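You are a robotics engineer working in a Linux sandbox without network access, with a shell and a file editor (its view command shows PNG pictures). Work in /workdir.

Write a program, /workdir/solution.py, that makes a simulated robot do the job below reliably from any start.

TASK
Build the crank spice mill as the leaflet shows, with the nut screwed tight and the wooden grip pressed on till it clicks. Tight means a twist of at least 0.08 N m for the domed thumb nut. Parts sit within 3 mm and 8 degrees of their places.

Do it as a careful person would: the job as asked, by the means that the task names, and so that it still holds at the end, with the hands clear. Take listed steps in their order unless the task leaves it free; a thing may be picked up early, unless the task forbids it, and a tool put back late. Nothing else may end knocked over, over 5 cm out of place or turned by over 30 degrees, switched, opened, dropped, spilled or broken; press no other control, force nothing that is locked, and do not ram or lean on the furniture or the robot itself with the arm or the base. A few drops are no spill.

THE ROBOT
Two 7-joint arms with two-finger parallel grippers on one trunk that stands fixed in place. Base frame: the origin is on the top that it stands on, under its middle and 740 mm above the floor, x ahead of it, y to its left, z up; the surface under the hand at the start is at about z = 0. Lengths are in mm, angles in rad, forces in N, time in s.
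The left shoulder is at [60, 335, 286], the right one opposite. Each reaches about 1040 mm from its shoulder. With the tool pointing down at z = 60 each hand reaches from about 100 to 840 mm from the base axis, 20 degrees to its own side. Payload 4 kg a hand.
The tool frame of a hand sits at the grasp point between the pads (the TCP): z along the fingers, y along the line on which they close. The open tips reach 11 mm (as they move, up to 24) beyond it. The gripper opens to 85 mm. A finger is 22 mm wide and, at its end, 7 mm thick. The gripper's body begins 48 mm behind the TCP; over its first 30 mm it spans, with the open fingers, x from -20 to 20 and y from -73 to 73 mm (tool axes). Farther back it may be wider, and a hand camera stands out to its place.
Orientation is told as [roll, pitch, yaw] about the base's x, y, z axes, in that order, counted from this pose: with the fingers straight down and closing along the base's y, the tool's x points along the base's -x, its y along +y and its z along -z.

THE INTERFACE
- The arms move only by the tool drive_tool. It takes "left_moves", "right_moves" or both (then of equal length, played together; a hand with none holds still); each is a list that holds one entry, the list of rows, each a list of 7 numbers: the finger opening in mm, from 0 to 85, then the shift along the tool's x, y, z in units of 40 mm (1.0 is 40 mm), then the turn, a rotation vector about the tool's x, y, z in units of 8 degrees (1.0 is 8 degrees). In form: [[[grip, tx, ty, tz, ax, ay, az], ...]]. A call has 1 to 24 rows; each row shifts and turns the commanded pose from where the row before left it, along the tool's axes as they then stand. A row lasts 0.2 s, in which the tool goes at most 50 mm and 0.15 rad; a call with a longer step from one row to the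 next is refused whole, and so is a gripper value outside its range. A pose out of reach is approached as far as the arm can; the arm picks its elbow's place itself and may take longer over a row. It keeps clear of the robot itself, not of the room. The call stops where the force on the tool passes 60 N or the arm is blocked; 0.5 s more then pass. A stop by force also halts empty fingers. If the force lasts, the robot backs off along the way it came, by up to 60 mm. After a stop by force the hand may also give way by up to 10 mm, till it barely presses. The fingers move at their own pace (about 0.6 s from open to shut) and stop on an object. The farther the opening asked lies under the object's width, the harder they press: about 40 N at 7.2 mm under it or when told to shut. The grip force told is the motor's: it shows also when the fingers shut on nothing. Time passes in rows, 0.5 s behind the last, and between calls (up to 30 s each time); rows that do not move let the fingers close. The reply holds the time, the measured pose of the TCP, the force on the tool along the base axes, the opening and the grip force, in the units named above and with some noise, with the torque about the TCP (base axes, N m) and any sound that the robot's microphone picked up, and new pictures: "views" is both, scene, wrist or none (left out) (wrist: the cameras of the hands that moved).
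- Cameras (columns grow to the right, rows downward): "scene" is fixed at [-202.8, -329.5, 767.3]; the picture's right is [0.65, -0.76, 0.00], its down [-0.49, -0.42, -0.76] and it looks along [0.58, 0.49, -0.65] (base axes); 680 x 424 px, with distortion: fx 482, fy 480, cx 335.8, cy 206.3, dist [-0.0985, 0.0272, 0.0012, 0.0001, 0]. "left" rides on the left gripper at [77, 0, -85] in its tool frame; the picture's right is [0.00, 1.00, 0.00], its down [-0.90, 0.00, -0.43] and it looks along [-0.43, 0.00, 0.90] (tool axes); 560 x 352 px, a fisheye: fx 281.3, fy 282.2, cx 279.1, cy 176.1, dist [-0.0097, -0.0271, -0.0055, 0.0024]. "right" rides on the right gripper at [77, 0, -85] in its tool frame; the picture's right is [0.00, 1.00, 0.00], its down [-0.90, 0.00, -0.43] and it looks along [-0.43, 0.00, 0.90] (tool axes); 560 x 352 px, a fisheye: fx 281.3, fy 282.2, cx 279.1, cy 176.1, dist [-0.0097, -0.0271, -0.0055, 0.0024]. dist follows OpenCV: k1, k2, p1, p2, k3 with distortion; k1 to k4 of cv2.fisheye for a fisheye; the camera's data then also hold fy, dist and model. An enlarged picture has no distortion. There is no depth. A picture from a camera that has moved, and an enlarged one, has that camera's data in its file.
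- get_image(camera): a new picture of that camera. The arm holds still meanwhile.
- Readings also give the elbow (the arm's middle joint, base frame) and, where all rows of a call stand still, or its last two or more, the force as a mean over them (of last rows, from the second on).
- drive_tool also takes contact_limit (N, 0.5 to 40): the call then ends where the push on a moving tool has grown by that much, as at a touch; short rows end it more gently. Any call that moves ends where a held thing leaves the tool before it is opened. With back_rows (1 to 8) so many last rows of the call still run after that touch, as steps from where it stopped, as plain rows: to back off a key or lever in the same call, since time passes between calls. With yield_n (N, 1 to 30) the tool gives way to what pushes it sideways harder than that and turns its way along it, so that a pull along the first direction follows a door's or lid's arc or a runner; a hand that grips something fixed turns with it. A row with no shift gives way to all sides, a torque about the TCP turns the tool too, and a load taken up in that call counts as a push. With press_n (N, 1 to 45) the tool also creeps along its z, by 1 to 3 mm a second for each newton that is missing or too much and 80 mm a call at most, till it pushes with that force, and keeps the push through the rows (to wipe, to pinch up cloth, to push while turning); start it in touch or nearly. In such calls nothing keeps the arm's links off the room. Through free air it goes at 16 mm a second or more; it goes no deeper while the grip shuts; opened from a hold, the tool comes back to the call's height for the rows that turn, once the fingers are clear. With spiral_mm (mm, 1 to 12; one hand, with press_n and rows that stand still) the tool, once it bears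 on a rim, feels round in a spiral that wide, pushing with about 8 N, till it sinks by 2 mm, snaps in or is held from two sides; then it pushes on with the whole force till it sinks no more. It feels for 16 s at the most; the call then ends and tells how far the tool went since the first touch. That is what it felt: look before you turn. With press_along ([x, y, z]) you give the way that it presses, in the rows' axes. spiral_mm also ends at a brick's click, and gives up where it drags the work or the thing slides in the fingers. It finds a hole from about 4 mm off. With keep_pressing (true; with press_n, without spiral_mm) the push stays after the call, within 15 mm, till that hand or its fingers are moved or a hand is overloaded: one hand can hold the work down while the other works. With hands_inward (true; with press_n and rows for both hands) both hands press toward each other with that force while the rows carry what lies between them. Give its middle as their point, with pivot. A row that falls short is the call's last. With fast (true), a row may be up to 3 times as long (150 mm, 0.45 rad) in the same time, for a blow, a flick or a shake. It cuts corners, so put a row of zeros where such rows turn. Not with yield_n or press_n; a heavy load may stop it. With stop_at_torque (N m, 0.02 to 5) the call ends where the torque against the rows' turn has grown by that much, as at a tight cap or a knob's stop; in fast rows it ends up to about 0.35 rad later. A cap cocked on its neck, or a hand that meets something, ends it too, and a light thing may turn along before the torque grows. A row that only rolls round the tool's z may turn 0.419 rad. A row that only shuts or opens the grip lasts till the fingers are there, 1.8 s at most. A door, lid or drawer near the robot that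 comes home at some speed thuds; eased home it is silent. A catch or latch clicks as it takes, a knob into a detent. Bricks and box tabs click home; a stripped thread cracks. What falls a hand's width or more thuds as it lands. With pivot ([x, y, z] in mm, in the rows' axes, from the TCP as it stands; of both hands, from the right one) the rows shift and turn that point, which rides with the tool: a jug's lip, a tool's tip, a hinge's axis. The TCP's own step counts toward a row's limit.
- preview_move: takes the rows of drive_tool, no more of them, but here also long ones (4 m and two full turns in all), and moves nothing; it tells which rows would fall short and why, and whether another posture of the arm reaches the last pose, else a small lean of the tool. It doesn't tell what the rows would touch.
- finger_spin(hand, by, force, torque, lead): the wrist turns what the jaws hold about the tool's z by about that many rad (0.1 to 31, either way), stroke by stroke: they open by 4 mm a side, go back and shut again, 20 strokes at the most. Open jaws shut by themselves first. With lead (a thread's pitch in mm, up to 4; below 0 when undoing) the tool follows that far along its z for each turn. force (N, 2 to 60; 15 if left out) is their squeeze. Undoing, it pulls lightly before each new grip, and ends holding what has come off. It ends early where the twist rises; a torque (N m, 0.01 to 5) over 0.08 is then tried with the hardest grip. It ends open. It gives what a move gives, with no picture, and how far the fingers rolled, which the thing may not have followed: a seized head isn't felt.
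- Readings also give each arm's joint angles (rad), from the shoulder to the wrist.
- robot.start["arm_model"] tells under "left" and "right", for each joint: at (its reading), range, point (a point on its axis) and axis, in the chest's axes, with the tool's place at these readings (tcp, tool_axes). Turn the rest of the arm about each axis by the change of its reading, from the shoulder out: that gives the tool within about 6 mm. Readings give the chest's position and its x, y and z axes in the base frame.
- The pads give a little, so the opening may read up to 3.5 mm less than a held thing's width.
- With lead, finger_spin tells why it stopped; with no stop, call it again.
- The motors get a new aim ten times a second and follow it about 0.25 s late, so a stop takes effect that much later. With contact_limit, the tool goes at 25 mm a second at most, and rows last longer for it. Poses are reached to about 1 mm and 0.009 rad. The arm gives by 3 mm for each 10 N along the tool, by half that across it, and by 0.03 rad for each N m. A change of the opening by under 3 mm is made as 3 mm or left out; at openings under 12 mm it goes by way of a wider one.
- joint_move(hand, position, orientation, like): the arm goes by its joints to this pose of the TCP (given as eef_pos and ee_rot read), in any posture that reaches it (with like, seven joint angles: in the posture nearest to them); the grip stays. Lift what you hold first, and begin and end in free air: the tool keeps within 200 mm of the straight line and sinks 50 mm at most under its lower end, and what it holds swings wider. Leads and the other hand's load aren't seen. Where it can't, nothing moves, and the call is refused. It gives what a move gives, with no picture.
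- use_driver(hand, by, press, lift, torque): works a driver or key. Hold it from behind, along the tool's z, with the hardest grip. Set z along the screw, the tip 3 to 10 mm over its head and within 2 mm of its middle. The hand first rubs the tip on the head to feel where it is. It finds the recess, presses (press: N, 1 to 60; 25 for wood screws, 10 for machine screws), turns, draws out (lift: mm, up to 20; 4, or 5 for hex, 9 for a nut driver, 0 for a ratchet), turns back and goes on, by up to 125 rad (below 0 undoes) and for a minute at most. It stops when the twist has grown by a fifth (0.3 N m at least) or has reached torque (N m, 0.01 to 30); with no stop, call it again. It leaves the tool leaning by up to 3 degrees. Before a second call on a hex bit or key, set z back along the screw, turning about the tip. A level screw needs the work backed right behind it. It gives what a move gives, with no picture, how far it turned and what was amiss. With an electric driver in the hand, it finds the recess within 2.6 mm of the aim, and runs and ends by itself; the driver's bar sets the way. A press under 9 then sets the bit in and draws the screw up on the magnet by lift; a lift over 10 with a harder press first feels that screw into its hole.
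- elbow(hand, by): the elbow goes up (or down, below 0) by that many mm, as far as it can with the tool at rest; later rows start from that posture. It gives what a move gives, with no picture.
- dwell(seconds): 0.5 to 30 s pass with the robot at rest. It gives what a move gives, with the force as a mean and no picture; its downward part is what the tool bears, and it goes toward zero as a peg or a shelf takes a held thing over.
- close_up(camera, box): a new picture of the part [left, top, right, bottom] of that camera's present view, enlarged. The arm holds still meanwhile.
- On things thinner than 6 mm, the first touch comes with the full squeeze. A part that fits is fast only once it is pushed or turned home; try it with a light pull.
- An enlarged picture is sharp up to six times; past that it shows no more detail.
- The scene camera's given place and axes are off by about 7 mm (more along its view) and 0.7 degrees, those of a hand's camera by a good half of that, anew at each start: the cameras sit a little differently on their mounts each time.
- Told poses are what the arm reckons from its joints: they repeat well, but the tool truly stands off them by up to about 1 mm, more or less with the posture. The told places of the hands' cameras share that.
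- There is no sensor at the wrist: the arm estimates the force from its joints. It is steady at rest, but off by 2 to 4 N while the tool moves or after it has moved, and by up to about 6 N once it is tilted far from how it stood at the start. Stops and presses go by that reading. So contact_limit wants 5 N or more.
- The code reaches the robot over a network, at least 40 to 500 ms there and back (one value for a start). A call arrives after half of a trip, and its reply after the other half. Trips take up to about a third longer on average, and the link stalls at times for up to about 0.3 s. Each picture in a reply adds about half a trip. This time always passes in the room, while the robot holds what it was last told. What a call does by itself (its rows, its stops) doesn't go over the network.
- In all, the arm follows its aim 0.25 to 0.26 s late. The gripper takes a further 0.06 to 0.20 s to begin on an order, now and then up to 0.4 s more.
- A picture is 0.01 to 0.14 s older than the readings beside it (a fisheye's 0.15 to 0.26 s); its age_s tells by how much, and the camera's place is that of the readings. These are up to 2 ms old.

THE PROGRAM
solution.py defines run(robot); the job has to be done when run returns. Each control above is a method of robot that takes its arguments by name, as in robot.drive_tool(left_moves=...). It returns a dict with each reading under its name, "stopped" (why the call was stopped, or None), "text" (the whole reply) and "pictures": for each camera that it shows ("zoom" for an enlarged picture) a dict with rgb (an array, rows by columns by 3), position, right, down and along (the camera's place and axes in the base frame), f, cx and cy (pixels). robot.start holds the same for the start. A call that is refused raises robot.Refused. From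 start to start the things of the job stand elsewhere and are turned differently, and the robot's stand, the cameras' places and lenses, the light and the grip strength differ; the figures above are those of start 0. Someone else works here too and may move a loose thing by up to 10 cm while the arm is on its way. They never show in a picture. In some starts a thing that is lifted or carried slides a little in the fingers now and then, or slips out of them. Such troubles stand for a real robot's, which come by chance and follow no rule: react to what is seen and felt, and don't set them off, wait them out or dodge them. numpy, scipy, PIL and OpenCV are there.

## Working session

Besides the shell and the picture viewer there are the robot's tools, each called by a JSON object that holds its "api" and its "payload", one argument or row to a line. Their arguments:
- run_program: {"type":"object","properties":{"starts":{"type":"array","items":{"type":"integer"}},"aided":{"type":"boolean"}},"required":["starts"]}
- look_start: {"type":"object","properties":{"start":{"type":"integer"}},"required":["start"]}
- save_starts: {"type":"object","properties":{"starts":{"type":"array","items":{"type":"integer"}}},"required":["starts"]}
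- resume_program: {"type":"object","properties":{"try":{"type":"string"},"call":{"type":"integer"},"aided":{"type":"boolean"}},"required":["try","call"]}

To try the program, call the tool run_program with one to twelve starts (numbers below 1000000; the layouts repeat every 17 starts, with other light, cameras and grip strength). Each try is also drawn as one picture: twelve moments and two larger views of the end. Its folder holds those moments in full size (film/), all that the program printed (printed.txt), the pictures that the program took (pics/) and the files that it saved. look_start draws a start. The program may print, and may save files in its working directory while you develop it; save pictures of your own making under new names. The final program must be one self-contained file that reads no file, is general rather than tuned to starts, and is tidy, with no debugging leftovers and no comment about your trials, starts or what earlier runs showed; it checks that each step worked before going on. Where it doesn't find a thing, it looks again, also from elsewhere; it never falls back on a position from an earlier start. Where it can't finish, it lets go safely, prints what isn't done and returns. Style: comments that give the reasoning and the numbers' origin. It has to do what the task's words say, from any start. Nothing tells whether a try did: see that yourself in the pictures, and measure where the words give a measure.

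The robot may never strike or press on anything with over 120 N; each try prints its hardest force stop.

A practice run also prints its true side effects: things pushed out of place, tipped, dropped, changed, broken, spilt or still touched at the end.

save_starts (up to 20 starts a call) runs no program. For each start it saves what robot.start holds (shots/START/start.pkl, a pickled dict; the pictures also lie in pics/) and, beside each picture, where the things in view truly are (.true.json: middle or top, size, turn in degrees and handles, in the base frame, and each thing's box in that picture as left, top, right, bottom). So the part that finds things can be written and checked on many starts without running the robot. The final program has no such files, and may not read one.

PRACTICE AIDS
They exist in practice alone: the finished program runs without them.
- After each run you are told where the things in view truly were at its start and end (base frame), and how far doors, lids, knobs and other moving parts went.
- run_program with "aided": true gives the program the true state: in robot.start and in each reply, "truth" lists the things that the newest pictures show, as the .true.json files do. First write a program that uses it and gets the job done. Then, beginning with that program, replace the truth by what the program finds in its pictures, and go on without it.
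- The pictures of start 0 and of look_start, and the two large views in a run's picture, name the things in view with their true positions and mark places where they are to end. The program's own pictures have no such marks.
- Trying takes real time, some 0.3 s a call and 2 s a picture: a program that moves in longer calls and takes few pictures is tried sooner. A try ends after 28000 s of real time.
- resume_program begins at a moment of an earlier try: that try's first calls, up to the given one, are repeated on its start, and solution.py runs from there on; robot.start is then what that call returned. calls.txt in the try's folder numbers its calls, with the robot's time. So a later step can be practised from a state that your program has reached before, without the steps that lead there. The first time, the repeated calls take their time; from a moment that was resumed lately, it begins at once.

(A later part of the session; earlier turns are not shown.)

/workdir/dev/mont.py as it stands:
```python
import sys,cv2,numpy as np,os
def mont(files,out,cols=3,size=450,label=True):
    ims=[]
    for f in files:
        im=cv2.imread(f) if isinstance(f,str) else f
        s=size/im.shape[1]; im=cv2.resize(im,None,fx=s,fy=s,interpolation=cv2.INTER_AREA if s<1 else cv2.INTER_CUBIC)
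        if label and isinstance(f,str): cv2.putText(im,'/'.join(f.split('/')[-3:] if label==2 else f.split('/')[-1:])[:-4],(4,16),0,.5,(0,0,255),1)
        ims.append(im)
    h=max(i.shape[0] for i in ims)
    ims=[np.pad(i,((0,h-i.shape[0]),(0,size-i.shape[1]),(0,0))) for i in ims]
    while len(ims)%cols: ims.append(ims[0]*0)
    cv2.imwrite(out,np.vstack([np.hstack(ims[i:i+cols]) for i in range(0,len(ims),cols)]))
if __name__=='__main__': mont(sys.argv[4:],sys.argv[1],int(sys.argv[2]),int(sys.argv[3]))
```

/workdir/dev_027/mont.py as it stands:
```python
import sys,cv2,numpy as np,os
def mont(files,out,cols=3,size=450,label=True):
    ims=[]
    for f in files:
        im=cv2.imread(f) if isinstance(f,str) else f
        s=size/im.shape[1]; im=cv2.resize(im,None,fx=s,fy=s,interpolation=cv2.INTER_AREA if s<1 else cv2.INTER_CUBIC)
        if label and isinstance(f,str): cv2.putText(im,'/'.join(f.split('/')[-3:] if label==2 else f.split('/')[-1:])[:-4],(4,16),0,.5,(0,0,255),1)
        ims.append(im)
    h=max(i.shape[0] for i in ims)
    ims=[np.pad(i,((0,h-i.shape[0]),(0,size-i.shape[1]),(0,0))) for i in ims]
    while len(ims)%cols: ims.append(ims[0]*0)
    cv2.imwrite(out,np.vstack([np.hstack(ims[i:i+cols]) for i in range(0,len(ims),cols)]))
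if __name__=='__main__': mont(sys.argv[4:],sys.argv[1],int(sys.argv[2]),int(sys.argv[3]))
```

```bash
cd /workdir; cat dev/p9d_builder.py
```

```text
# ======================================================================================
# Building the mill
# ======================================================================================

# The height of each part's foot on the mill, from the parts' sizes. The nut and the grip
# rest that high before they are driven home.
SEATS = {"ring burr": 68.0, "spindle": 51.0, "hopper": 86.0, "cover": 130.0, "collar": 156.0,
         "setting ring": 168.0, "crank": 178.0, "nut": 192.3, "grip": 185.3}
# The height from which each part is let down: 4 mm over the first thing that it meets.
TIP_HEIGHT = SEATS["spindle"] + SPINDLE_TOP
ENTRIES = dict.fromkeys(SEATS, TIP_HEIGHT + 4) | {"ring burr": 90.0, "spindle": 103.0, "grip": 206.0}
TIGHT_NUT = 187.0  # the height of the nut's foot on the crank
DRAWER_HOME = pose(None, [0, -50, 12])  # in the body's frame
PLINTH_REACH = 88.0  # from the body's axis to a corner of its plinth
FACING = -np.pi / 2  # the body's yaw with its mouth toward the robot
THREAD_PITCH = 0.8  # of M5
NUT_TORQUE = 0.15  # N m; about twice what counts as tight
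TRIES = 5  # for each step


def drawer_way(side):
    """The drawer's poses on its way in, in the body's frame. Its play of 1 mm to either side
    is no more than the error of measurement. So it comes down askew over the plinth, puts one
    corner in well clear of the mouth's side, leans on that side (the light body gives way),
    straightens, and goes in as far as the fingers beside it allow."""
    corner = ((36, -58, 25, 0.15), (36, -56, 13.5, 0.15), (36, -43, 13.5, 0.15),
              (40.5, -43, 13.5, 0.15), (41, -43, 13.5, 0), (40.5, -7, 13.5, 0))
    return [pose(about_z(side * askew), [side * x, y, z]) @ pose(None, [-side * 39, -86, 0])
            for x, y, z, askew in corner]


class Builder(Handler):
    """The leaflet's steps."""

    @property
    def body(self):
        return self.places["body"]

    # ---------------------------------------------------------------- the body

    def stand_body(self):
        """Stand the body with its mouth toward the robot, where the drawer has room."""
        self.locate("body")
        sides = sorted((self.body @ pose(about_z(yaw)) for yaw in circle(4)),
                       key=lambda frame: -frame[0, 1])
        # The side that faces the leaflet can't be seen; it is the one if no other is.
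        self.places["body"] = next((side for side in sides[:3] if self.shows_mouth(side)), sides[3])
        self.site, in_the_way = self.choose_site()
        for name in in_the_way:
            self.set_down(self.pick(name, for_use=False))
        if self.site is not self.body:
            self.slide_body()
            self.locate("body")
            if not self.shows_mouth(self.body):
                raise Trouble("the body's mouth doesn't face the robot")
            if self.choose_site()[0] is not self.body:
                raise Trouble("the body didn't get to its site")

    def choose_site(self):
        """Where to build, and the loose things that lie in the way there. Both hands work
        best about 400 mm ahead of the robot."""
        clouds = {name: carry(frame, SHAPES[name].cloud) for name, frame in self.places.items()
                  if name != "body"} | {"mast": MAST}
        loose = self.loose()

        def weigh(site, turning):
            rooms = {name: self.clearance([RUN_UP], site, cloud) for name, cloud in clouds.items()}
            for name, cloud in clouds.items() if turning else ():
                low = cloud[cloud[:, 2] < 90, :2] - site[:2, 3]
                rooms[name] = min(rooms[name], np.linalg.norm(low, axis=1).min() - PLINTH_REACH)
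            in_the_way = [name for name in loose if rooms[name] < 3]
            room = min(room for name, room in rooms.items() if name not in in_the_way)
            return tightness(room - 3) + len(in_the_way), site, in_the_way

        x, y = self.body[:2, 3]
        if 320 < x < 460 and abs(wrap(heading(self.body[:3, 0]) - FACING)) < 0.35:
            cost, site, in_the_way = weigh(self.body, False)
            if cost < 1:
                return site, in_the_way
        best = np.inf, None, None
        options = itertools.product(range(330, 451, 10), y + np.arange(-80, 81, 8), (0, -0.2, 0.2))
        for cost, place, askew in sorted(
                (np.hypot(ahead - x, aside - y) / 150 + abs(ahead - 400) / 200 + abs(askew),
                 (ahead, aside, 0), askew) for ahead, aside, askew in options):
            if cost < best[0]:
                extra, site, in_the_way = weigh(pose(about_z(FACING + askew), place), True)
                best = min(best, (cost + extra, site, in_the_way), key=cost_of)
        if best[1] is None:
            raise Trouble("there is no room to build")
        return best[1:]

    def slide_body(self):
        """Take the body by its top, slide it to its site and turn it there."""
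        start, middle, best = self.body, self.site[:3, 3], (np.inf, None)
        short = wrap(heading(self.site[:3, 0]) - heading(start[:3, 0]))
        for arm, spin in itertools.product(self.rig.arms, (short, short - np.sign(short) * 2 * np.pi)):
            obstacles = self.obstacles(arm, ["body"])
            way = [start] + [pose(about_z(angle) @ start[:3, :3], middle)
                             for angle in np.linspace(0, spin, int(abs(spin) / 0.15) + 2)]
            for grasp in grasps("body"):
                tools = [frame @ grasp.tool for frame in way]
                cost = max(map(arm.strain, tools)) + 0.15 * abs(spin)
                if cost < best[0]:
                    cost += tightness(min(self.clearance(gripper(54), tool, obstacles)
                                          for tool in tools) - 5)
                    best = min(best, (cost, (arm, grasp, way)), key=cost_of)
        if best[1] is None:
            raise Trouble("no hand can turn the body")
        arm, grasp, way = best[1]
        self.grasp("body", arm, grasp, 54)
        try:
            arm.go(*(frame @ inverse(arm.load.hold) for frame in way[1:]), step=8, turn_step=0.08, rest=2)
        finally:
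            self.release(arm)

    # ---------------------------------------------------------------- the hands' roles

    def takers(self, name):
        """The arms that work at ease over the mill, which is up to 565 mm from the shoulder.
        Of these the first drives the nut; the small parts lie on the right."""
        arms = [arm for arm in (self.rig.right, self.rig.left)
                if np.hypot(*(self.site[:3, 3] - arm.shoulder)[:2]) < 565]
        arms = arms or [self.rig.left if self.site[1, 3] > 0 else self.rig.right]
        return arms[:1] if name == "nut" else arms

    def sideways(self, bearing, radius, height, roll=0.0):
        """A level hand that points at the mill's axis; unrolled, its camera is on top."""
        return pose(downward(bearing + np.pi, -np.pi / 2) @ about_z(roll),
                    self.body[:3, 3] + radius * level(bearing) + height * UP)

    def crank_bearing(self):
        """Where the crank has to point for the hand that doesn't drive the nut to hold it."""
        helper = self.rig.other(self.takers("nut")[0])
        side = np.sign(helper.shoulder[1]) * np.pi / 2

        def cost(bearing):
            fork = max(helper.strain(self.sideways(bearing, radius, 177)) for radius in (88, 150))
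            pliers = min(helper.strain(self.sideways(bearing, 89, 196, roll))
                         for roll in (-np.pi / 2, np.pi / 2))
            return max(fork, pliers) + 0.3 * abs(bearing - side)
        return min(side + np.arange(-0.3, 0.31, 0.1), key=cost)

    def seating(self, arm, name, hold, width):
        if name == "drawer":
            ways = [[self.body @ stop for stop in drawer_way(side)] for side in (-1, 1)]
        else:
            if name == "nut" and (arm not in self.takers(name) or tilt(hold) < np.pi - 0.06):
                return np.inf, None
            if name == "crank" and abs(hold[1, 1]) < np.cos(0.09):  # held by its pin, or askew
                return np.inf, None
            place = carry(self.places["crank"], PIN) if name == "grip" else self.body[:3, 3]
            ways = [[pose(about_z(yaw), [*place[:2], height])
                     for height in (ENTRIES[name] + 6, SEATS[name])] for yaw in circle(24)]
            if name == "crank":  # the square may stand at any turn; it is turned on afterwards
                ways = [[pose(about_z(self.crank_bearing() + aside), place + height * UP)
                         for aside, height in ((-0.8, ENTRIES[name]), (0.8, ENTRIES[name]), (0, SEATS[name]))]]
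        obstacles, best = self.obstacles(arm, [name]), (np.inf, None)
        blocks = gripper(min(WIDE_OPEN, width + 11))
        options = []
        for way in ways:
            tools = [frame @ inverse(hold) for frame in way]
            options.append((max(map(arm.strain, tools)), abs(arm.posture(tools[0])[0][6]), tools, way))
        for strain, roll, tools, way in sorted(options, key=lambda option: option[:2]):
            cost = strain + 0.05 * roll
            if strain < STRAIN_LIMIT and cost < best[0]:
                cost += tightness(min(self.clearance(blocks, tool, obstacles) for tool in tools))
                best = min(best, (cost, way), key=cost_of)
        return best

    # ---------------------------------------------------------------- the drawer

    def slide_drawer_in(self):
        if "drawer" not in self.built:
            self.enter_drawer()
        if self.sight_drawer() > 1.0:
            self.push_drawer()
            out = self.sight_drawer()
            if out > 1.5:
                raise Trouble(f"the drawer still stands out by {out:.1f} mm")

    def enter_drawer(self):
        arm = self.fetch("drawer")
        load = arm.load
        way = self.seating(arm, "drawer", load.hold, load.width)[1]
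        self.travel(arm, way[0] @ inverse(load.hold))
        # The body is too light for a catch to be felt, so look again at the last moment.
        for _ in range(2):
            load.check()
            before = way[1] @ inverse(load.hold)
            arm.go(before, step=5, rest=1)
        arm.settle(before)
        stops = [arm.aim @ inverse(before) @ stop @ inverse(load.hold) for stop in way[2:]]
        if arm.drive(*np.repeat(stops, 3, axis=0), step=3, turn_step=0.03, contact_limit=TOUCH + 3):
            self.still_held(arm)
            arm.go(shifted(arm.aim, (before - arm.aim)[:3, 3]), step=5)
            raise Trouble("the drawer catches on the body's mouth")
        self.lower(arm, 1.0)
        self.release(arm)
        self.built.append("drawer")

    def sight_drawer(self):
        """Measure how far the drawer stands out of the body. Half in, it may have tipped over
        the plinth's edge as far as its play allows."""
        self.locate("body")
        self.site = self.body
        front = carry(self.body, [0, -80, 32])
        view = self.look(self.nearer_arm(front), front, 75, 200, heading(self.body[:3, 1]), 0.4)
        starts = [self.body @ pose(turn([droop, 0, 0]), [0, -62, 12]) @ pose(None, [0, 12 - out, 0])
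                  for out in range(0, 67, 6) for droop in (0, 0.12)[:1 + (out > 30)]]
        found = max((fit(SHAPES["drawer"], start, [view], SLIDE + SWIVEL, 3.0,
                         [(SHAPES["body"], self.body)], self.body[:3, :3], (2, 20, 0, 0, 0, 0.03))
                     for start in starts), key=share_of)
        if found.share < SIGHTED:
            self.built.remove("drawer")
            raise Trouble("the drawer doesn't show in the body")
        self.places["drawer"] = found.frame
        return -carry(inverse(self.body @ DRAWER_HOME), found.frame[:3, 3])[1]

    def push_drawer(self):
        """Take the drawer by its knob and bring that into line with the mouth, so that it can't
        jam. The body is too light to be felt, so the push goes by measure, 1 mm past home."""
        home, knob = self.body @ DRAWER_HOME, np.array([0, -21, 20])
        start = carry(inverse(home) @ self.places["drawer"], knob)
        # The pads reach 5 mm farther out than the knob, for the palm to clear the body's top.
        offset = np.array([0, -5, tip_reach(KNOB_WIDTH) - 9])
        places = [start + 40 * UP, start, [0, start[1] + 1, knob[2] + 1.5], knob + [0, 1, 1]]

        def cost(option):
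            arm, way = option
            obstacles = self.obstacles(arm, ["drawer"])
            return max(arm.strain(tool) + np.linalg.norm(tool[:3, 3] - arm.shoulder) / 1000
                       + tightness(self.clearance(gripper(32), tool, obstacles)) for tool in way)

        ways = [[home @ pose(downward(yaw), place + offset) for place in places]
                for yaw in (-np.pi / 2, np.pi / 2)]
        arm, (over, there, in_line, end) = min(itertools.product(self.rig.arms, ways), key=cost)
        self.travel(arm, over, 32)
        if arm.drive(there, step=4, contact_limit=TOUCH + 2, rest=1):
            raise Trouble("the fingers met something on their way down to the drawer's knob")
        arm.settle(there, within=0.5)
        arm.jaws(KNOB_WIDTH - 8)
        try:
            if not -3.5 < arm.width - KNOB_WIDTH < 2.5:
                raise Trouble(f"the jaws shut to {arm.width:.1f} mm on the drawer's knob")
            if not arm.drive(in_line, in_line, end, step=3, contact_limit=TOUCH + 6, rest=2):
                arm.settle(end, within=0.4)
        finally:
            arm.jaws(32)
        arm.go(shifted(arm.aim, -15 * home[:3, 1]), step=8)

    # ---------------------------------------------------------------- the stack

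    def screens(self, arm, *without):
        """What may hide some of the mill from a hand's camera, as (shape, frame)."""
        parts = [(SHAPES[name], self.places[name]) for name in self.built if name not in without]
        return parts + [(arm.load.shape, arm.load.frame)] if arm.load else parts

    def sight_body(self, arm):
        """Measure the body with the camera that has just measured the held part."""
        view = arm.zoom(carry(self.body, square(54, 40, 86).corners))
        found = fit(SHAPES["body"], self.body, [view], SLIDE + SWIVEL, 2.0, self.screens(arm),
                    sway=(2, 2, 2, 0.03, 0.03, 0.03))
        if found.share < 0.7 * SIGHTED:
            raise Trouble("the body doesn't show where it stood")
        self.note("body", found.frame)

    def sight_entry(self, arm, seat):
        """Measure what the held part has to go onto. Returns the part's pose over that."""
        name = arm.load.name
        if name in ("ring burr", "spindle", "hopper"):
            self.sight_body(arm)
            place = self.body[:3, 3]
        elif name == "grip":
            view = arm.zoom(ball(carry(self.places["crank"], PIN - 10 * UP), 25))
            found = fit(CRANK_END, self.places["crank"], [view], SLIDE, 2.5, self.screens(arm, "crank"))
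            if found.share < SIGHTED:
                raise Trouble("the crank's pin doesn't show where it should")
            place = carry(found.frame, PIN)
        else:
            view = arm.zoom(ball(carry(self.places["spindle"], 134 * UP), 22))
            tip = fit_tip(self.places["spindle"], view, self.screens(arm, "spindle")).frame
            self.places["spindle"], place = tip, tip[:3, 3]
            if name == "crank":
                yaw = heading(seat[:3, 0])
                seat = pose(about_z(yaw + wrap(heading(tip[:3, 0]) - yaw, np.pi / 2)))
        return pose(seat[:3, :3], [*place[:2], ENTRIES[name]])

    def sink(self, arm, height, step, slack):
        """Lower the held part to a height, give or take the slack. If it catches above that,
        lift it off again."""
        load = arm.load
        for _ in range(3):  # the force reading's wander can pass for a touch, but not each time
            self.lower(arm, load.frame[2, 3] - height + slack - 1.5, step)
            if load.frame[2, 3] < height + slack:
                return
        short = load.frame[2, 3] - SEATS[load.name]
        arm.go(shifted(arm.aim, (ENTRIES[load.name] + 6 - load.frame[2, 3]) * UP), step=8)
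        raise Trouble(f"the {load.name} catches {short:.1f} mm over its seat")

    def put_on(self, name):
        """Bring a part to its seat. Returns the arm, which still holds it."""
        arm = self.fetch(name)
        load = arm.load
        seat = self.seating(arm, name, load.hold, load.width)[1][-1]
        # First wait beyond the place, so that the camera sees that past the part.
        over = pose(seat[:3, :3], [*seat[:2, 3], ENTRIES[name] + 6]) @ inverse(load.hold)
        beyond = {"crank": 16, "hopper": 0, "spindle": 25}.get(name, load.shape.high[0] + 6)
        aside = [-beyond, 0, 0]
        if name == "crank" and load.hold[0, 0] > 0:  # its arm lies between its eye and the camera
            aside = [load.hold[0, 3] - 25, 20, 0]
        self.travel(arm, shifted(over, about_z(heading(over[:3, 0])) @ aside))
        load.check()
        entry = self.sight_entry(arm, seat)
        arm.go(shifted(entry, 6 * UP) @ inverse(load.hold), entry @ inverse(load.hold), step=15, rest=1)
        arm.settle(entry @ inverse(load.hold))
        # The stops on the way, with the step down to each: the hand is set right again
        # wherever a close fit begins.
        axis = pose(entry[:3, :3], self.body[:3, 3])
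        stops = {"spindle": [(entry, 64, 3)], "hopper": [(entry, 101, 5)],
                 "cover": [(entry, 178, 1.5), (axis, 139, 3)], "collar": [(entry, 176, 1.5)],
                 "setting ring": [(entry, 176, 1.5)], "crank": [(entry, 190, 1.5)]}.get(name, [])
        for under, height, step in stops:
            self.sink(arm, height, step, 1.5)
            arm.settle(upright(under, height) @ inverse(load.hold))
        # Nothing that a part could catch on lies less than 6 mm over its seat.
        self.sink(arm, SEATS[name], 0.8 if name == "crank" else 1.2, 3.5)
        if name == "crank":
            self.turn_on_axis(arm, wrap(heading(seat[:3, 0]) - heading(entry[:3, 0])), 1.0)
        return arm

    def turn_on_axis(self, arm, spin, lift=0.0):
        """Turn a held part that sits on the spindle, with that in the middle of its play."""
        held = arm.load.frame
        start = upright(pose(held[:3, :3], self.body[:3, 3]), held[2, 3] + lift)
        way = [start @ pose(about_z(angle)) @ inverse(arm.load.hold)
               for angle in np.linspace(0, spin, int(abs(spin) / 0.1) + 2)]
        arm.go(*way, rest=2)
        arm.settle(way[-1], within=0.5)

    def stack(self, name):
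        """Put a part on the mill and let go of it."""
        arm = self.put_on(name)
        self.release(arm)
        self.places[name] = pose(about_z(heading(self.places[name][:3, 0])),
                                 self.body[:3, 3] + SEATS[name] * UP)
        self.built.append(name)

    # ---------------------------------------------------------------- nut and grip

    def sight_crank(self, arm):
        """Measure where the crank points and how it hangs. Returns its bearing."""
        crank = self.places["crank"]
        middle = carry(crank, [40, 0, 8])
        views = [self.look(arm, middle, 65, 165, arm.easy_yaw(middle) + roll, 0.45) for roll in (-0.7, 0.7)]
        starts = [pose(about_z(heading(crank[:3, 0]) + swing) @ turn([0, droop, 0]), crank[:3, 3])
                  for swing in (0, -0.1, 0.1) for droop in (0.02, 0.15)]
        found = max((fit(SHAPES["crank"], start, views, range(6), 3.0, self.screens(arm, "crank"),
                         sway=(3, 3, 3, 0.1, 0.1, 0.2)) for start in starts), key=share_of)
        if found.share < SIGHTED:
            raise Trouble("the crank doesn't show on the spindle")
        if "grip" in self.built:
            self.places["grip"] = found.frame @ inverse(crank) @ self.places["grip"]
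        self.places["crank"] = found.frame
        return heading(found.frame[:3, 0])

    def screw_nut_on(self):
        """One hand turns the nut, while the other's open fingers keep the crank from turning."""
        driver = self.takers("nut")[0]
        helper = self.rig.other(driver)
        bearing = self.sight_crank(driver)
        if "nut" not in self.built:
            self.put_on("nut")
        else:
            self.take_nut(driver, 0.0)
        self.places["nut"], driver.load, driver.needed = driver.load.frame, None, True
        self.built += ["nut"] * ("nut" not in self.built)
        fork, away = (self.sideways(bearing, radius, 177) for radius in (88, 150))
        self.travel(helper, away, 40)
        helper.go(fork, step=10, rest=1)
        helper.settle(fork, within=0.5)
        helper.jaws(17)
        rolled, tight = 0.0, 0
        while tight < 2 and rolled < 70:  # 5.3 mm of thread take about 42 rad
            reply = self.rig.call("finger_spin", hand=driver.side, by=1.0 if tight else 12.0, force=15,
                                  torque=NUT_TORQUE, lead=THREAD_PITCH)
            rolled += reply["fingers rolled"]
            tight = tight + 1 if "torque" in (reply["stopped"] or "") else 0
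            driver.aim, driver.opening = driver.pose, driver.width
            driver.settle(pose(downward(heading(-driver.aim[:3, 0])), [*self.body[:2, 3], driver.aim[2, 3]]),
                          within=0.5)
        driver.go(shifted(driver.aim, 35 * UP), step=10)
        driver.needed = False
        helper.jaws(40)
        helper.go(away, step=10)
        self.places["nut"] = pose(None, self.body[:3, 3] + TIGHT_NUT * UP)
        if tight < 2:
            raise Trouble("the nut turns without getting tight")
        self.sight_crank(driver)

    def take_nut(self, arm, spin):
        """Grip the nut on the spindle from above, with room in the wrist for a turn."""
        width, height = PINCHES["nut"]
        self.places["nut"] = pose(None, self.places["nut"][:3, 3])
        yaw = arm.easy_yaw(self.body[:3, 3]) - spin / 2
        self.grasp("nut", arm, pinch(height * UP, yaw, 0.0, width), width + 15)

    def press_grip_on(self):
        """Set the grip on the pin. Pressing on it would bend the crank and tip the mill, so
        the helping hand then squeezes grip and crank together, like pliers."""
        self.rig.heard = ""
        if "grip" not in self.built:
            self.release(self.put_on("grip"))
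            self.built.append("grip")
        helper = self.rig.other(self.takers("nut")[0])
        bearing = heading(self.places["grip"][:3, 3] - self.body[:3, 3])
        middle = self.places["grip"][2, 3] + (33 - 7) / 2  # from the crank's underside to the grip's top
        roll = min((-np.pi / 2, np.pi / 2),
                   key=lambda roll: helper.strain(self.sideways(bearing, 89, middle, roll)))
        upright, away, pliers = (self.sideways(bearing, radius, middle, angle)
                                 for radius, angle in ((150, 0), (150, roll), (89, roll)))
        self.travel(helper, upright, 66)
        helper.go(away, rest=1)
        helper.settle(away, within=0.6)
        met = helper.drive(helper.aim @ inverse(away) @ pliers, step=5, contact_limit=TOUCH + 2, rest=1)
        if not met:
            helper.settle(pliers, within=0.6)
            helper.jaws(0)
            helper.drive(helper.aim, rest=5)
            helper.jaws(66)
        helper.go(away, step=10)
        helper.go(upright)
        if not self.rig.heard:
            raise Trouble("the grip didn't click")

    def point_crank(self):
        """Turn the crank by the nut, the way that tightens it, to where the leaflet shows it,
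        and set the spindle in the middle of its play."""
        arm = self.takers("nut")[0]
        spin = wrap(heading(self.body[:3, 0]) - self.sight_crank(arm) + np.pi - 0.3) - np.pi + 0.3
        self.take_nut(arm, spin)
        held = arm.load.frame
        self.turn_on_axis(arm, spin)
        for name in ("crank", "grip"):
            self.places[name] = arm.load.frame @ inverse(held) @ self.places[name]
        self.release(arm)
        off = wrap(self.sight_crank(arm) - heading(self.body[:3, 0]))
        if abs(off) > 0.06:
            raise Trouble(f"the crank points {np.degrees(off):.0f} degrees aside")

    # ---------------------------------------------------------------- the whole job

    def recover(self):
        """After trouble: note what was dropped, and draw both hands back from the work."""
        for arm in self.rig.arms:
            arm.needed = False
            if arm.load and arm.width < arm.load.width - 2.5:
                self.places[arm.load.name] = arm.load.home
                arm.load = None
            if arm.aim[2, 2] > -0.5:  # a level hand leaves the crank backward
                arm.jaws(66)
                arm.drive(arm.aim @ pose(None, [0, 0, -60]), step=10)
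            elif arm.aim[2, 3] < 240:
                arm.drive(shifted(arm.aim, (250 - arm.aim[2, 3]) * UP), step=15)

    def attempt(self, step):
        for _ in range(TRIES):
            try:
                step()
                return True
            except Trouble as trouble:
                print(f"trouble: {trouble}")
                self.recover()
        return False

    def build(self):
        """Returns the steps that aren't done."""
        steps = {"look over the bench": self.survey, "stand the body ready": self.stand_body,
                 "slide the drawer in": self.slide_drawer_in}
        for name in list(SEATS)[:-2]:
            steps[f"put the {name} on"] = functools.partial(self.stack, name)
        steps |= {"screw the nut tight": self.screw_nut_on, "press the grip on": self.press_grip_on,
                  "point the crank": self.point_crank}
        undone = list(steps)
        while undone and self.attempt(steps[undone[0]]):
            print(f"done: {undone.pop(0)}")
        return undone

    def finish(self):
        """Set down whatever is still held, and take the hands away."""
        for arm in self.rig.arms:
            if arm.load:
                self.attempt(lambda: arm.load and self.set_down(arm))
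        for arm in self.parks:
            self.attempt(lambda: self.park(arm))


def run(robot):
    builder = Builder(robot)
    undone = builder.build()
    builder.finish()
    print("not done: " + "; ".join(undone) if undone else "the mill is built")
```

```bash
cd /workdir; cat /tmp/pl.py; cat dev/lg.sh; cat dev/ov.py; ls runs | tail -40; ls shots | head -40; cat /tmp/t7.py
```

```text
exec(open('/workdir/dev/off.py').read())
from layouts import truths
class R:
    def __init__(s,st): s.start=st
def builder(s):
    st=pickle.load(open(f'/workdir/shots/{s}/start.pkl','rb')); b=Builder(R(st)); T=truths(s)
    for n,k in NAMES.items():
        if k not in T: print('missing',n); continue
        t=T[k]; F=true_frame(n,t)
        if n=='leaflet':
            F=pose(about_z(-np.pi/2),[t['centre'][0]-68,t['centre'][1],0])
        elif n not in TRAYS and n!='crank': F[2,3]=max(0,F[2,3])
        elif n in TRAYS: F[2,3]=0
        b.places[n]=F
    for d in sorted(glob.glob(f'/workdir/runs/027_start{s}')):
        ps=sorted(glob.glob(d+'/state*.pkl'),key=lambda p:int(p.split('state')[-1][:-4]))
        for l in open(d+'/log.txt'):
            if 'inspect' in l and 'crank True' in l:
                import re; br=re.findall(r'\[([^\]]*)\]',l); nums=lambda s: np.array([float(x) for x in re.findall(r'-?\d+\.?\d*', s)])
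                b.places['crank']=pose(Rotation.from_euler('xyz',np.radians(nums(br[3]))).as_matrix(), nums(br[2])); break
    b.middle=b.body[1,3]
    for arm in b.rig.arms:
        aside = max(np.copysign(230, arm.shoulder[1]), b.middle - 480 - arm.shoulder[1]); bearing = np.arcsin(min(aside, 230) / 340)
        b.parks[arm]=pose(downward(bearing + np.pi), arm.shoulder * [1, 1, 0] + 340 * level(bearing)+ PARK_HEIGHT * UP)
    return b
if __name__=='__main__':
  for s in range(int(sys.argv[1]),17,2):
    b=builder(s); b.site,way=b.choose_site(); out=[f"{s} site {b.site[:2,3].round()} {way}"]; b.places['body']=b.site; t0=time.time()
    for n in ['drawer',*SEATS]:
        p=b.plan(n,True)
        if p is None:
            try: bl=b.blocker(n,p)
            except Trouble: bl='NOBODY'
            out.append(f'{n}:NONE({bl})')
        else:
            arm,g,o=p; tool=b.places[n]@g.tool; c=b.seating(arm,n,inverse(g.tool),g.width)[0]; room=b.clearance(gripper(o),tool,b.obstacles(arm,[n])); st=arm.strain(tool)
            if c==np.inf or st>.55 or room<5 or n=='crank': out.append(f"{n}:{arm.side[0]} c{g.cost:.2f} s{st:.2f} r{room:.0f} {'STAGE' if c==np.inf else ''}{' PIN' if g.width==6 else ''}")
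        b.places[n]=b.site@(DRAWER_WAY[2] if n=='drawer' else pose(None,SEATS[n]*UP)); b.built.append(n)
        if n=='crank': b.places[n]=pose(about_z(b.crank_bearing()),b.places[n][:3,3])
    print(' | '.join(out),f'{time.time()-t0:.0f}s',flush=True)
# sh dev/lg.sh run [grep pattern] : the log of a run
d=$(ls -d /workdir/runs/${1}* | tail -1); echo $d; grep -E "${2:-.}" $d/log.txt | grep -v "done: " | sed -E 's/  +/ /g; s/\[ /[/g' | cut -c1-${3:-210}
"""python3 dev/ov.py run cols size view_no... -> /tmp/a.png ; green = best fit, red = start"""
exec(open('/workdir/dev/off.py').read())
run=sorted(glob.glob(f'/workdir/runs/{sys.argv[1]}*'))[-1]
D=pickle.load(open(run+'/D.pkl','rb')); F=pickle.load(open(run+'/F.pkl','rb')); ALL=SHAPES|dict(TIP=TIP,CRANK_END=CRANK_END)
ims=[]; nos=[]
for a in sys.argv[4:]:
    nos+=list(range(int(a.split('-')[0]),int(a.split('-')[1])+1)) if '-' in a else [int(a)]
for i in nos:
    d=D[i]; arms={s:FakeArm(s) for s in('left','right')}; v=thaw(d,arms); v.arm.mount=d['mount']
    im=np.uint8(255*(v.rgb[:,:,::-1]/255.)**.7).copy(); f=F.get(i); t=f"{i} {d['tag']}"
    if f and not os.environ.get('RAW'):
        overlay(v,ALL[f['name']],f['frame'],[(ALL[n],p) for n,p in f['others']],im=im); t+=f" {f['name']} {f['share']:.2f}"
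    cv2.putText(im,t,(4,22),0,.7,(0,0,255),2); ims.append(im)
mont(ims,'/tmp/a.png',int(sys.argv[2]),int(sys.argv[3]))
020_start23
020_start24
020_start25
020_start26
021_start27
021_start28
021_start29
021_start30
021_start31
021_start32
021_start33
022_start0
023_start0
024_start0
025_start0
026_start0
027_start1
027_start10
027_start11
027_start12
027_start2
027_start3
027_start4
027_start5
027_start6
027_start7
027_start8
027_start9
028_start13
028_start14
028_start15
028_start16
028_start19
028_start21
028_start22
028_start24
028_start25
028_start26
028_start28
028_start29
0
1
10
11
12
13
14
15
16
2
3
4
5
6
7
8
9
exec(open('/workdir/dev/off.py').read())
from layouts import truths
def data(d):
    s=int(d.split('start')[-1]); D=pickle.load(open(d+'/D.pkl','rb')); arms={k:FakeArm(k) for k in('left','right')}
    st=pickle.load(open(d+'/state1.pkl','rb'))
    V=[thaw(r,arms) for r in D[:32] if r['lens']]
    for k,a in arms.items(): a.mount=st['arms'][k]['mount']
    T=truths(s%17); return s,V,{n:T[k] for n,k in NAMES.items() if k in T},st['places']['body']
if __name__=='__main__':
  for d in sorted(glob.glob(f'/workdir/runs/{sys.argv[1]}*'))[int(sys.argv[2])::2]:
    s,V,T,body=data(d); by=body[1,3]; t0=time.time()
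    ch=Chart(V,(-50,by-440),(720,by+480)); out=[]; B=Bench(); B.places['body']=body
    for n in SEARCH_ORDER:
        sh=SHAPES[n]; G=B.sightings(n,ch)
        if not G: out.append(n+' NONE'); continue
        dd=[np.linalg.norm((carry(g.frame,sh.middle)-T[n]['centre'])[:2]) if n!='leaflet' else abs(g.frame[1,3]-T[n]['centre'][1]) for g in G]
        dy=np.degrees(wrap(heading(G[0].frame[:3,0])-np.radians(T[n]['yaw']),PERIODS[n])) if n in PERIODS else 0
        bad=max([G[k].share for k in range(len(G)) if dd[k]>min(30,sh.reach*.5+5)]+[0])
        if dd[0]>3.5 or abs(dy)>4 or bad>G[0].share-.12 or G[0].share<.38 or n in("leaflet",): out.append(f"{n[:7]} {G[0].share:.2f}/{bad:.2f}"+(f" OFF {dd[0]:.0f} {dy:.0f}" if dd[0]>3.5 or abs(dy)>4 else ''))
        if G[0].share>GLIMPSED: B.places[n]=G[0].frame
    print(s,f'{time.time()-t0:.0f}s',' | '.join(out),flush=True)
```

```bash
cd /workdir; for d in runs/027* runs/028*; do echo "$d: $(grep -c SLID $d/log.txt) slid; $(grep -E 'slipped|show in the fingers|HEARD|STOP' $d/log.txt | cut -c1-130 | head -6 | tr '\n' '~')"; done; cat dev/off.py; cat dev/layouts.py | head -30
```

```text
runs/027_start1: 1 slid; [506 v105 1078s] STOP finger_spin the twist at the wrist rose to the torque asked for~[509 v105 1091s] STOP finger_spin the twist at the wrist rose to the torque asked for~[567 v113 1209s] HEARD ['heard: snap']~
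runs/027_start10: 0 slid; [503 v105 1116s] STOP finger_spin the twist at the wrist rose to the torque asked for~[509 v105 1133s] STOP finger_spin the twist at the wrist rose to the torque asked for~[558 v113 1237s] HEARD ['heard: snap']~
runs/027_start11: 0 slid; 
runs/027_start12: 3 slid; 
runs/027_start2: 1 slid; 
runs/027_start3: 3 slid; [466 v103 1002s] STOP finger_spin the twist at the wrist rose to the torque asked for~[470 v103 1016s] STOP finger_spin the twist at the wrist rose to the torque asked for~[538 v111 1150s] HEARD ['heard: snap']~
runs/027_start4: 0 slid; 
runs/027_start5: 3 slid; [3 v0 9s] STOP joint_move stopped (left hand): the arm was blocked (hand on something outside); the commanded pose is now the meas~
runs/027_start6: 3 slid; [483 v104 1144s] STOP finger_spin the twist at the wrist rose to the torque asked for~[486 v104 1159s] STOP finger_spin the twist at the wrist rose to the torque asked for~[546 v112 1291s] HEARD ['heard: snap']~
runs/027_start7: 0 slid; 
runs/027_start8: 0 slid; 
runs/027_start9: 0 slid; 
runs/028_start13: 0 slid; [617 v132 1462s] STOP finger_spin the twist at the wrist rose to the torque asked for~[619 v132 1476s] STOP finger_spin the twist at the wrist rose to the torque asked for~[675 v140 1597s] HEARD ['heard: snap']~
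runs/028_start14: 2 slid; [476 v107 1060s] STOP finger_spin the twist at the wrist rose to the torque asked for~[478 v107 1079s] STOP finger_spin the twist at the wrist rose to the torque asked for~[536 v115 1183s] HEARD ['heard: snap']~
runs/028_start15: 0 slid; [557 v121 1197s] STOP finger_spin the twist at the wrist rose to the torque asked for~[560 v121 1211s] STOP finger_spin the twist at the wrist rose to the torque asked for~[623 v129 1328s] HEARD ['heard: snap']~
runs/028_start16: 0 slid; 
runs/028_start19: 1 slid; [547 v120 1126s] STOP finger_spin the twist at the wrist rose to the torque asked for~[553 v120 1143s] STOP finger_spin the twist at the wrist rose to the torque asked for~[612 v128 1242s] HEARD ['heard: snap']~
runs/028_start21: 0 slid; [520 v116 1130s] STOP finger_spin the twist at the wrist rose to the torque asked for~[522 v116 1143s] STOP finger_spin the twist at the wrist rose to the torque asked for~[583 v124 1252s] HEARD ['heard: snap']~
runs/028_start22: 1 slid; 
runs/028_start24: 0 slid; 
runs/028_start25: 1 slid; [556 v125 1296s] STOP finger_spin the twist at the wrist rose to the torque asked for~[559 v125 1311s] STOP finger_spin the twist at the wrist rose to the torque asked for~[617 v133 1434s] HEARD ['heard: snap']~
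runs/028_start26: 0 slid; 
runs/028_start28: 0 slid; 
runs/028_start29: 0 slid; [121 v47 289s] STOP drive_tool stopped in row 9 (left hand): the held thing left the tool; the commanded pose is now the measured ~[243 v100 545s] STOP drive_tool stopped in row 5 (left hand): the arm was blocked (hand on something outside); the commanded pose ~[259 v105 586s] STOP drive_tool stopped in row 12 (right hand): the force on the tool passed its limit at 62 N (the readings are f~[263 v105 596s] STOP drive_tool stopped in row 10 (right hand): the arm was blocked (upper arm on something outside); the commande~[373 v150 848s] STOP drive_tool stopped in row 4 (left hand): the arm was blocked (hand on something outside); the commanded pose ~[378 v150 863s] STOP drive_tool stopped in row 9 (right hand): the arm was blocked (upper arm on something outside); the commanded~
"""offline helpers"""
import sys,pickle,os,time,glob,json,types
sys.path.insert(0,'/workdir/dev')
from mont import mont
for _f in sorted(glob.glob('/workdir/dev/p[0-9]*_*.py')): exec(compile(open(_f).read(),_f,'exec'))
np.set_printoptions(suppress=True,precision=2,linewidth=200)
class FakeArm:
    def __init__(s,side): s.side=side; s.mount=NOMINAL_MOUNT.copy()
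def thaw(d,arms):
    rgb=cv2.imdecode(np.frombuffer(d['png'],np.uint8),1); t=d['told']
    pic=dict(rgb=rgb,f=d['focal'][0],fy=d['focal'][1],cx=d['centre'][0],cy=d['centre'][1],model=d['lens'],dist=d['dist'],right=t[:3,0],down=t[:3,1],along=t[:3,2],position=t[:3,3])
    a=arms.get(d['side'])
    if a: a.pose=d['tool']; a.width=d['opening']
    v=View(pic,a); v.tag=d['tag']; v.side=d['side']; v.used_mount=d['mount']; return v
def load(path):
    arms={s:FakeArm(s) for s in('left','right')}
    return [thaw(d,arms) for d in pickle.load(open(path,'rb'))],arms
def overlay(v,shape,frame,others=(),gamma=.7,im=None,col=(0,255,0)):
    if im is None: im=np.uint8(255*(v.rgb[:,:,::-1]/255.)**gamma).copy()
    p,d=visible_edges(shape,frame,v,others)
    for q in v.project(p): cv2.circle(im,tuple(np.int32(q*16)),14,col,-1,cv2.LINE_AA,4)
    return im
def section(v,frame,rr,zz,s=12,gamma=.7,step=5):
    """picture warped onto the plane through the frame's z axis that faces the camera (or a given heading)"""
    e=carry(inverse(frame),v.camera[:3,3]); side=level(heading(e)+np.pi/2)
    return plane(v,frame,np.zeros(3),side,UP,(-rr,rr),zz,s,gamma,step)
def plane(v,frame,o,a,b,ar,br,s=12,gamma=.7,step=5):
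    A,B=np.meshgrid(np.arange(ar[0],ar[1],1/s),np.arange(br[1],br[0],-1/s))
    im=sample(v.rgb,v.project(carry(frame,np.array(o)+A[...,None]*np.array(a)+B[...,None]*np.array(b))))[:,:,::-1]
    im=np.uint8(255*(im/255.)**gamma).copy()
    for x in range(int(np.ceil(ar[0]/step)*step),int(ar[1]),step):
        c=int(round((x-ar[0])*s)); im[::3,c]=(0,255,0) if x%(2*step) else (255,255,0)
        if x%(2*step)==0: cv2.putText(im,str(x),(c+2,12),0,.42,(0,0,255),1)
    for y in range(int(np.ceil(br[0]/step)*step),int(br[1]),step):
        r=min(im.shape[0]-1,int(round((br[1]-y)*s))); im[r,::3]=(0,255,0) if y%(2*step) else (255,255,0)
        if y%(2*step)==0: cv2.putText(im,str(y),(2,r-2),0,.42,(0,0,255),1)
    return im
def hcat(ims):
    h=max(i.shape[0] for i in ims); return np.hstack([np.pad(i,((0,h-i.shape[0]),(0,4),(0,0))) for i in ims])
def vcat(ims):
    w=max(i.shape[1] for i in ims); return np.vstack([np.pad(i,((0,4),(0,w-i.shape[1]),(0,0))) for i in ims])
def desc(F): return f"{F[:3,3]} {np.degrees(Rotation.from_matrix(F[:3,:3]).as_euler('xyz'))}"
def load2(run):
    V,arms=load(sorted(glob.glob(f'/workdir/runs/{run}*'))[-1]+'/D.pkl')
    for v in V:
        if v.arm: v.arm.mount=v.used_mount
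    return V,arms
NAMES={'body':'mill body','drawer':'grounds drawer','ring burr':'ring burr','spindle':'burr spindle','hopper':'brass hopper','cover':'hopper cover','collar':'spacer collar','setting ring':'setting ring','crank':'crank arm','nut':'domed thumb nut','grip':'crank grip','burr tray':'burr tray','crank tray':'crank tray','leaflet':'leaflet'}
def true_frame(name,t):
    R=about_z(np.radians(t['yaw'])); sh=SHAPES[name]
    return pose(R,np.array(t['centre'])-R@sh.middle)
def survey_data(s):
    d=glob.glob(f'/workdir/runs/0[12]*_start{s}')[0]; V,arms=load(d+'/D.pkl'); T=pickle.load(open(d+'/T.pkl','rb'))
    from layouts import truths
    T={**{k:v for k,v in truths(s%17).items()},**T}
    return V,arms,{n:T[k] for n,k in NAMES.items()}
def calibrated(s):
    V,arms,T=survey_data(s); M=pickle.load(open('/workdir/dev/M.pkl','rb'))[s]
    for k,a in arms.items(): a.mount=M[k]
    return V,arms,T
import json,glob,numpy as np,cv2,pickle
def truths(s):
    T={}
    for f in glob.glob(f'/workdir/shots/{s}/pics/*.true.json'):
        for t in json.load(open(f))['things']: T[t['name']]=t
    return T
if __name__=='__main__':
    ims=[]
    for s in range(17):
        T=truths(s); k=.3; im=np.full((230,400,3),255,np.uint8)
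        P=lambda x,y:(int(210-y*k),int(215-x*k))
        for y in(335,-335): cv2.circle(im,P(60,y),int(250*k),(200,200,255),1); cv2.circle(im,P(60,y),4,(0,0,255),-1)
        cv2.circle(im,P(0,0),5,(0,0,0),-1)
        for n,t in T.items():
            c=t['centre']; a=np.radians(t['yaw']); R=np.array([[np.cos(a),-np.sin(a)],[np.sin(a),np.cos(a)]])
            q=np.array([[1,1],[1,-1],[-1,-1],[-1,1]])*np.array(t['size'][:2])/2@R.T+c[:2]
            col={'crank arm':(0,0,255),'crank grip':(0,140,255),'ring burr':(255,0,0),'mill body':(0,60,120)}.get(n,(90,90,90))
            cv2.polylines(im,[np.array([P(*p) for p in q])],True,col,1)
            if n in('mill body','grounds drawer'): cv2.line(im,P(*c[:2]),P(*(c[:2]+R@[0,-80])),(0,160,0),1)
            if n=='crank arm': cv2.circle(im,P(*(c[:2]+R@[39,0])),2,col,-1)
        cv2.putText(im,str(s),(4,16),0,.6,(0,0,0),1); cv2.rectangle(im,(0,0),(399,229),(0,0,0),1); ims.append(im)
        print(s,len(T),'leaflet',T['leaflet']['centre'],T['leaflet']['yaw'],'body',T['mill body']['centre'][:2],T['mill body']['yaw'],'tilts',{n:t['tilt'] for n,t in T.items() if t['tilt']>2 and n!='leaflet'},'crank',T.get('crank arm',{}).get('foot_top_z'))
    ims+=[np.full_like(ims[0],255)]*3
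    cv2.imwrite('/tmp/a.png',np.vstack([np.hstack(ims[i:i+4]) for i in range(0,20,4)]))
```

```bash
cd /workdir; grep -h SLID runs/028*/log.txt runs/027*/log.txt | cut -c1-170 | head -40; sh dev/lg.sh 028_start29 . 200 | sed -n 18,60p
```

```text
[159 v53 344s] check ring burr 0.7 SLID [ 0.6 -0.6 -0.9][ 0.1 -0.8 -0.1]  TRUE d[-0.4 -0.5  0.3] yaw -120 tilt 1
[452 v106 842s] check nut 0.64 SLID [-0.  -0.1 -3.8][ 3.  -0.9 -0. ]  TRUE d[0.1 0.7 1. ] yaw -150 tilt 0
[516 v119 906s] check nut 0.66 SLID [-0.5 -0.8 -0.2][-4.5  2.4 -0.1]  TRUE d[-0.4 -1.1 -0.4] yaw -105 tilt 0
[671 v201 1484s] check drawer 0.66 SLID [-0.   1.1 -5.8][ 3.2 -0.1 -0.1]  TRUE d[-0.8 -1.   0.7] yaw -150 tilt 3
[235 v71 512s] check ring burr 0.53 SLID [-1.  -0.  -0.9][0.4 0.4 0. ]  TRUE d[0.8 0.7 0.2] yaw -172 tilt 1
[472 v104 849s] check nut 0.66 SLID [ 0.   0.2 -6.2][-0.2  0.4  0. ]  TRUE d[1.  0.2 1.2] yaw 60 tilt 0
[152 v52 337s] check drawer 0.37 SLID [-0.4 -3.6 -3. ][-4.4 -0.1  0.3]  TRUE d[  0.   -0.3 -11.3] yaw -89 tilt 0
[286 v79 631s] check ring burr 0.66 SLID [ 0.2  0.4 -0.6][-0.2 -0.6  0. ]  TRUE d[0.8 0.7 0.3] yaw -90 tilt 1
[325 v86 690s] check spindle 0.49 SLID [ 0.5 -0.1 -3.4][ 0.1 -0.2 -0.3]  TRUE d[ 0.   0.5 -0.8] yaw -15 tilt 0
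[238 v64 454s] check hopper 0.65 SLID [-1.5  1.5 -1.2][1.2 1.2 0. ]  TRUE d[-0.5  0.   0.5] yaw 180 tilt 2
[254 v69 479s] check hopper 0.67 SLID [-0.1 -0.5  0.8][-0.7  0.3  0.2]  TRUE d[-0.6  0.1 -0.4] yaw 117 tilt 1
[363 v87 650s] check setting ring 0.73 SLID [ 0.1  0.1 -4.7][0.1 0.1 0. ]  TRUE d[ 0.5 -0.2  0.4] yaw -105 tilt 0
[516 v110 1104s] check grip 0.56 SLID [-1.6  0.3  5.5][0.6 2.  0. ]  TRUE d[ 0.3 -1.   0.5] yaw 149 tilt 5
[169 v56 352s] check drawer 0.42 SLID [-0.4 -0.   0.8][-0.3  0.7 -0.2]  TRUE d[ 0.1  0.4 -6. ] yaw -179 tilt 3
[198 v61 400s] check drawer 0.59 SLID [ 0.3 -0.1  0.6][ 1.  -0.5 -0.2]  TRUE d[ 0.6  0.2 -1.5] yaw -89 tilt 0
[279 v74 558s] check ring burr 0.69 SLID [ 0.2 -2.4 -0.1][-7.3 -1.1 -0.1]  TRUE d[-1.6  1.4 -0.3] yaw -105 tilt 7
[258 v70 544s] check hopper 0.68 SLID [ 1.4  1.1 -1.1][ 0.9 -1.   0. ]  TRUE d[-0.4 -0.9  0.5] yaw -89 tilt 1
[415 v95 841s] check crank 0.66 SLID [-0.4  0.5 -2. ][ 1.   0.3 -0.7]  TRUE d[ 0.7  0.1 -0.1] yaw 83 tilt 1
[458 v103 918s] check nut 0.7 SLID [-0.  -0.1  0.5][-5.  -0.5  0. ]  TRUE d[-1. -1. -1.] yaw -152 tilt 0
[65 v33 128s] mount right [0.1 -2. -0.2][-0.3 -0.9 -0.2]
[65 v33 128s] STEP 1 real 295s
[70 v35 166s] inspect left body True [0.55 0.51] [330.1 255.2 0. ][0. 0. 19.] TRUE d[-0.1 -0.2 -0. ] yaw 19 tilt 0
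[72 v36 172s] mouth False [330.1 255.2 0. ][0. 0. -71.]
[75 v37 184s] mouth False [330.1 255.2 0. ][0. 0. -161.]
[79 v38 195s] mouth True [330.1 255.2 0. ][0. 0. 19.]
[79 v38 195s] site [330. 255.2 0. ][0. 0. -90.] []
[79 v38 195s] grasp body left cost 0.0 [363.8 266.7 89. ][180. 0. 109.] open 54 strain 0.01
[87 v40 213s] held body w 33.3 [0.56] [328.8 254.3 -0.5][-0.2 -0.2 18.9] J [-0.4 0.4 -0.3 2.3 0.2 0.5 1.9] TRUE d[0.3 0.5 0. ] yaw 19 tilt 0
[89 v40 222s] release body [331.5 256.4 -0.7][0.1 -0.2 -90.1]
[96 v42 233s] inspect left body True [0.7 0.59] [331.4 255.9 0. ][0. 0. -89.9] TRUE d[0.6 0.1 -0. ] yaw -90 tilt 0
[98 v43 239s] mouth True [331.4 255.9 0. ][0. 0. -89.9]
[98 v43 239s] site [331.4 255.9 0. ][0. 0. -89.9] []
[98 v43 239s] STEP 2 real 409s
[103 v45 249s] inspect left drawer True [0.59 0.63] [205.3 420.3 4. ][0. 0. -84.6] TRUE d[0.8 -0.2 0.6] yaw -85 tilt 0
[103 v45 249s] grasp drawer left cost 0.45 [248.3 424.4 29. ][180. 25.8 5.4] open 85.0 strain 0.0
[119 v47 272s] held drawer w 78.1 [0.61] [205.8 420.1 4. ][0.1 0.2 -85.1] J [0.4 0.7 0.1 2.2 -0.2 0.7 0. ] TRUE d[-2. 0. -0.2] yaw -85 tilt 0
[121 v47 289s] STOP drive_tool stopped in row 9 (left hand): the held thing left the tool; the commanded pose is now the measured one
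[121 v47 289s] SHORT left [-0.2 0.4 0.4 2.4 -0.2 0.9 0.2] model [-0.6 0.4 0. 2.4 -0.1 0.9 -0. ] goal [156.7 186.7 45. ][-180. 25.8 -59.2] [-1. 0.6 0. 2.3 -0. 0.7 -0. ] time: 288.8 | left joints allow 
[121 v47 289s] trouble: the left hand fell 108 mm and 0.37 rad short (stopped in row 9 (left hand): the held thing left the tool; the commanded pose is now the measured one)
[121 v47 289s] load drawer [154.3 291.6 85.3][-0.1 0.1 -128.5] TRUE d[16.2 48.1 -77.7] yaw -114 tilt 8
[121 v47 289s] at arrived < go < cross < travel < set_down < fetch < enter_drawer < slide_drawer_in < attempt [('left', '[187.3 266.8 110.2][-179.8 25.9 -37.7]', 70.0), ('right', '[384.5 -227.4 245.5]
[126 v49 299s] inspect left drawer False [0.03 0.06] [202.3 418.5 4. ][0. 0. -84.1] TRUE d[-38.1 -99.6 3.6] yaw -114 tilt 8
[126 v49 299s] the drawer is not where it was
[126 v49 299s] seek drawer
[134 v53 317s] inspect left drawer False [0.29 0.3 ] [165.2 331.4 0. ][0. 0. -113.1] TRUE d[1.2 2.4 7.6] yaw -114 tilt 8
[138 v55 322s] inspect left drawer False [0.31 0.31] [165.3 331.4 0. ][0. 0. -113.1] TRUE d[1.1 2.4 7.6] yaw -114 tilt 8
[146 v59 340s] inspect left drawer False [0.29 0.31] [160.8 333. 0. ][0. 0. -113.1] TRUE d[5.6 0.8 7.6] yaw -114 tilt 8
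[150 v61 344s] inspect left drawer False [0.29 0.31] [160.8 333.1 0. ][0. 0. -113.1] TRUE d[5.6 0.7 7.6] yaw -114 tilt 8
[159 v65 366s] inspect left drawer False [0.31 0.28] [165. 331.5 0. ][0. 0. -113.2] TRUE d[1.4 2.3 7.6] yaw -114 tilt 8
[163 v67 374s] inspect left drawer False [0.12 0.15] [234.5 596.8 0. ][0. 0. 3.3] TRUE d[-38.8 -304.8 7.6] yaw -114 tilt 8
[177 v73 411s] inspect left drawer False [0.29 0.32] [236.7 304.8 0. ][0. 0. 67.] TRUE d[-15.1 5.5 7.6] yaw -114 tilt 8
[181 v75 415s] inspect left drawer False [0.26 0.33] [237.2 304.6 -0. ][0. 0. 67.5] TRUE d[-15.5 5.9 7.6] yaw -114 tilt 8
[189 v79 434s] inspect left drawer False [0.29 0.33] [236.6 304.9 0. ][0. 0. 67.2] TRUE d[-15. 5.4 7.6] yaw -114 tilt 8
[193 v81 438s] inspect left drawer False [0.28 0.32] [236.7 304.8 0. ][0. 0. 67.1] TRUE d[-15. 5.5 7.6] yaw -114 tilt 8
[207 v87 473s] inspect left drawer False [0.32 0.31] [166.4 334.6 0. ][0. 0. -112.9] TRUE d[-0. -0.9 7.6] yaw -114 tilt 8
[211 v89 478s] inspect left drawer False [0.26 0.33] [236.6 304.9 0. ][0. 0. 67.3] TRUE d[-14.9 5.5 7.6] yaw -114 tilt 8
[228 v95 514s] inspect left drawer False [0.12 0.12] [233.7 757.3 0. ][0. 0. -0.3] TRUE d[-39.8 -465.3 7.6] yaw -114 tilt 8
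[232 v97 520s] inspect left drawer False [0.11 0.1 ] [209.5 843.6 0. ][0. 0. 177.7] TRUE d[-14.3 -491.6 7.6] yaw -114 tilt 8
[240 v100 539s] SHORT left [0.6 1. -0.2 1. 0.2 0.9 -0.1] model [0.7 1. 0. 1. 0. 0.9 0. ] goal [657.8 788.3 123.1][180. -17.2 38.6] [0.7 1. 0. 0.8 -0. 1. 0. ] time: 539.3 | left joints allow a turn abo
[242 v100 543s] looking for the drawer: the left hand fell 10 mm and 0.06 rad short (no reason given)
[243 v100 545s] STOP drive_tool stopped in row 5 (left hand): the arm was blocked (hand on something outside); the commanded pose is now the measured one
[243 v100 545s] SHORT left [0.6 1. -0.2 0.8 0.2 1.1 -0.1] model [0.7 1. 0. 0.8 0. 1.1 0. ] goal [545.3 440.3 227.8][179.1 -19.4 -21.3] [0.4 0.4 0. 1.7 0.3 0.8 -0.9] time: 544.6 | left joints allow a t
```

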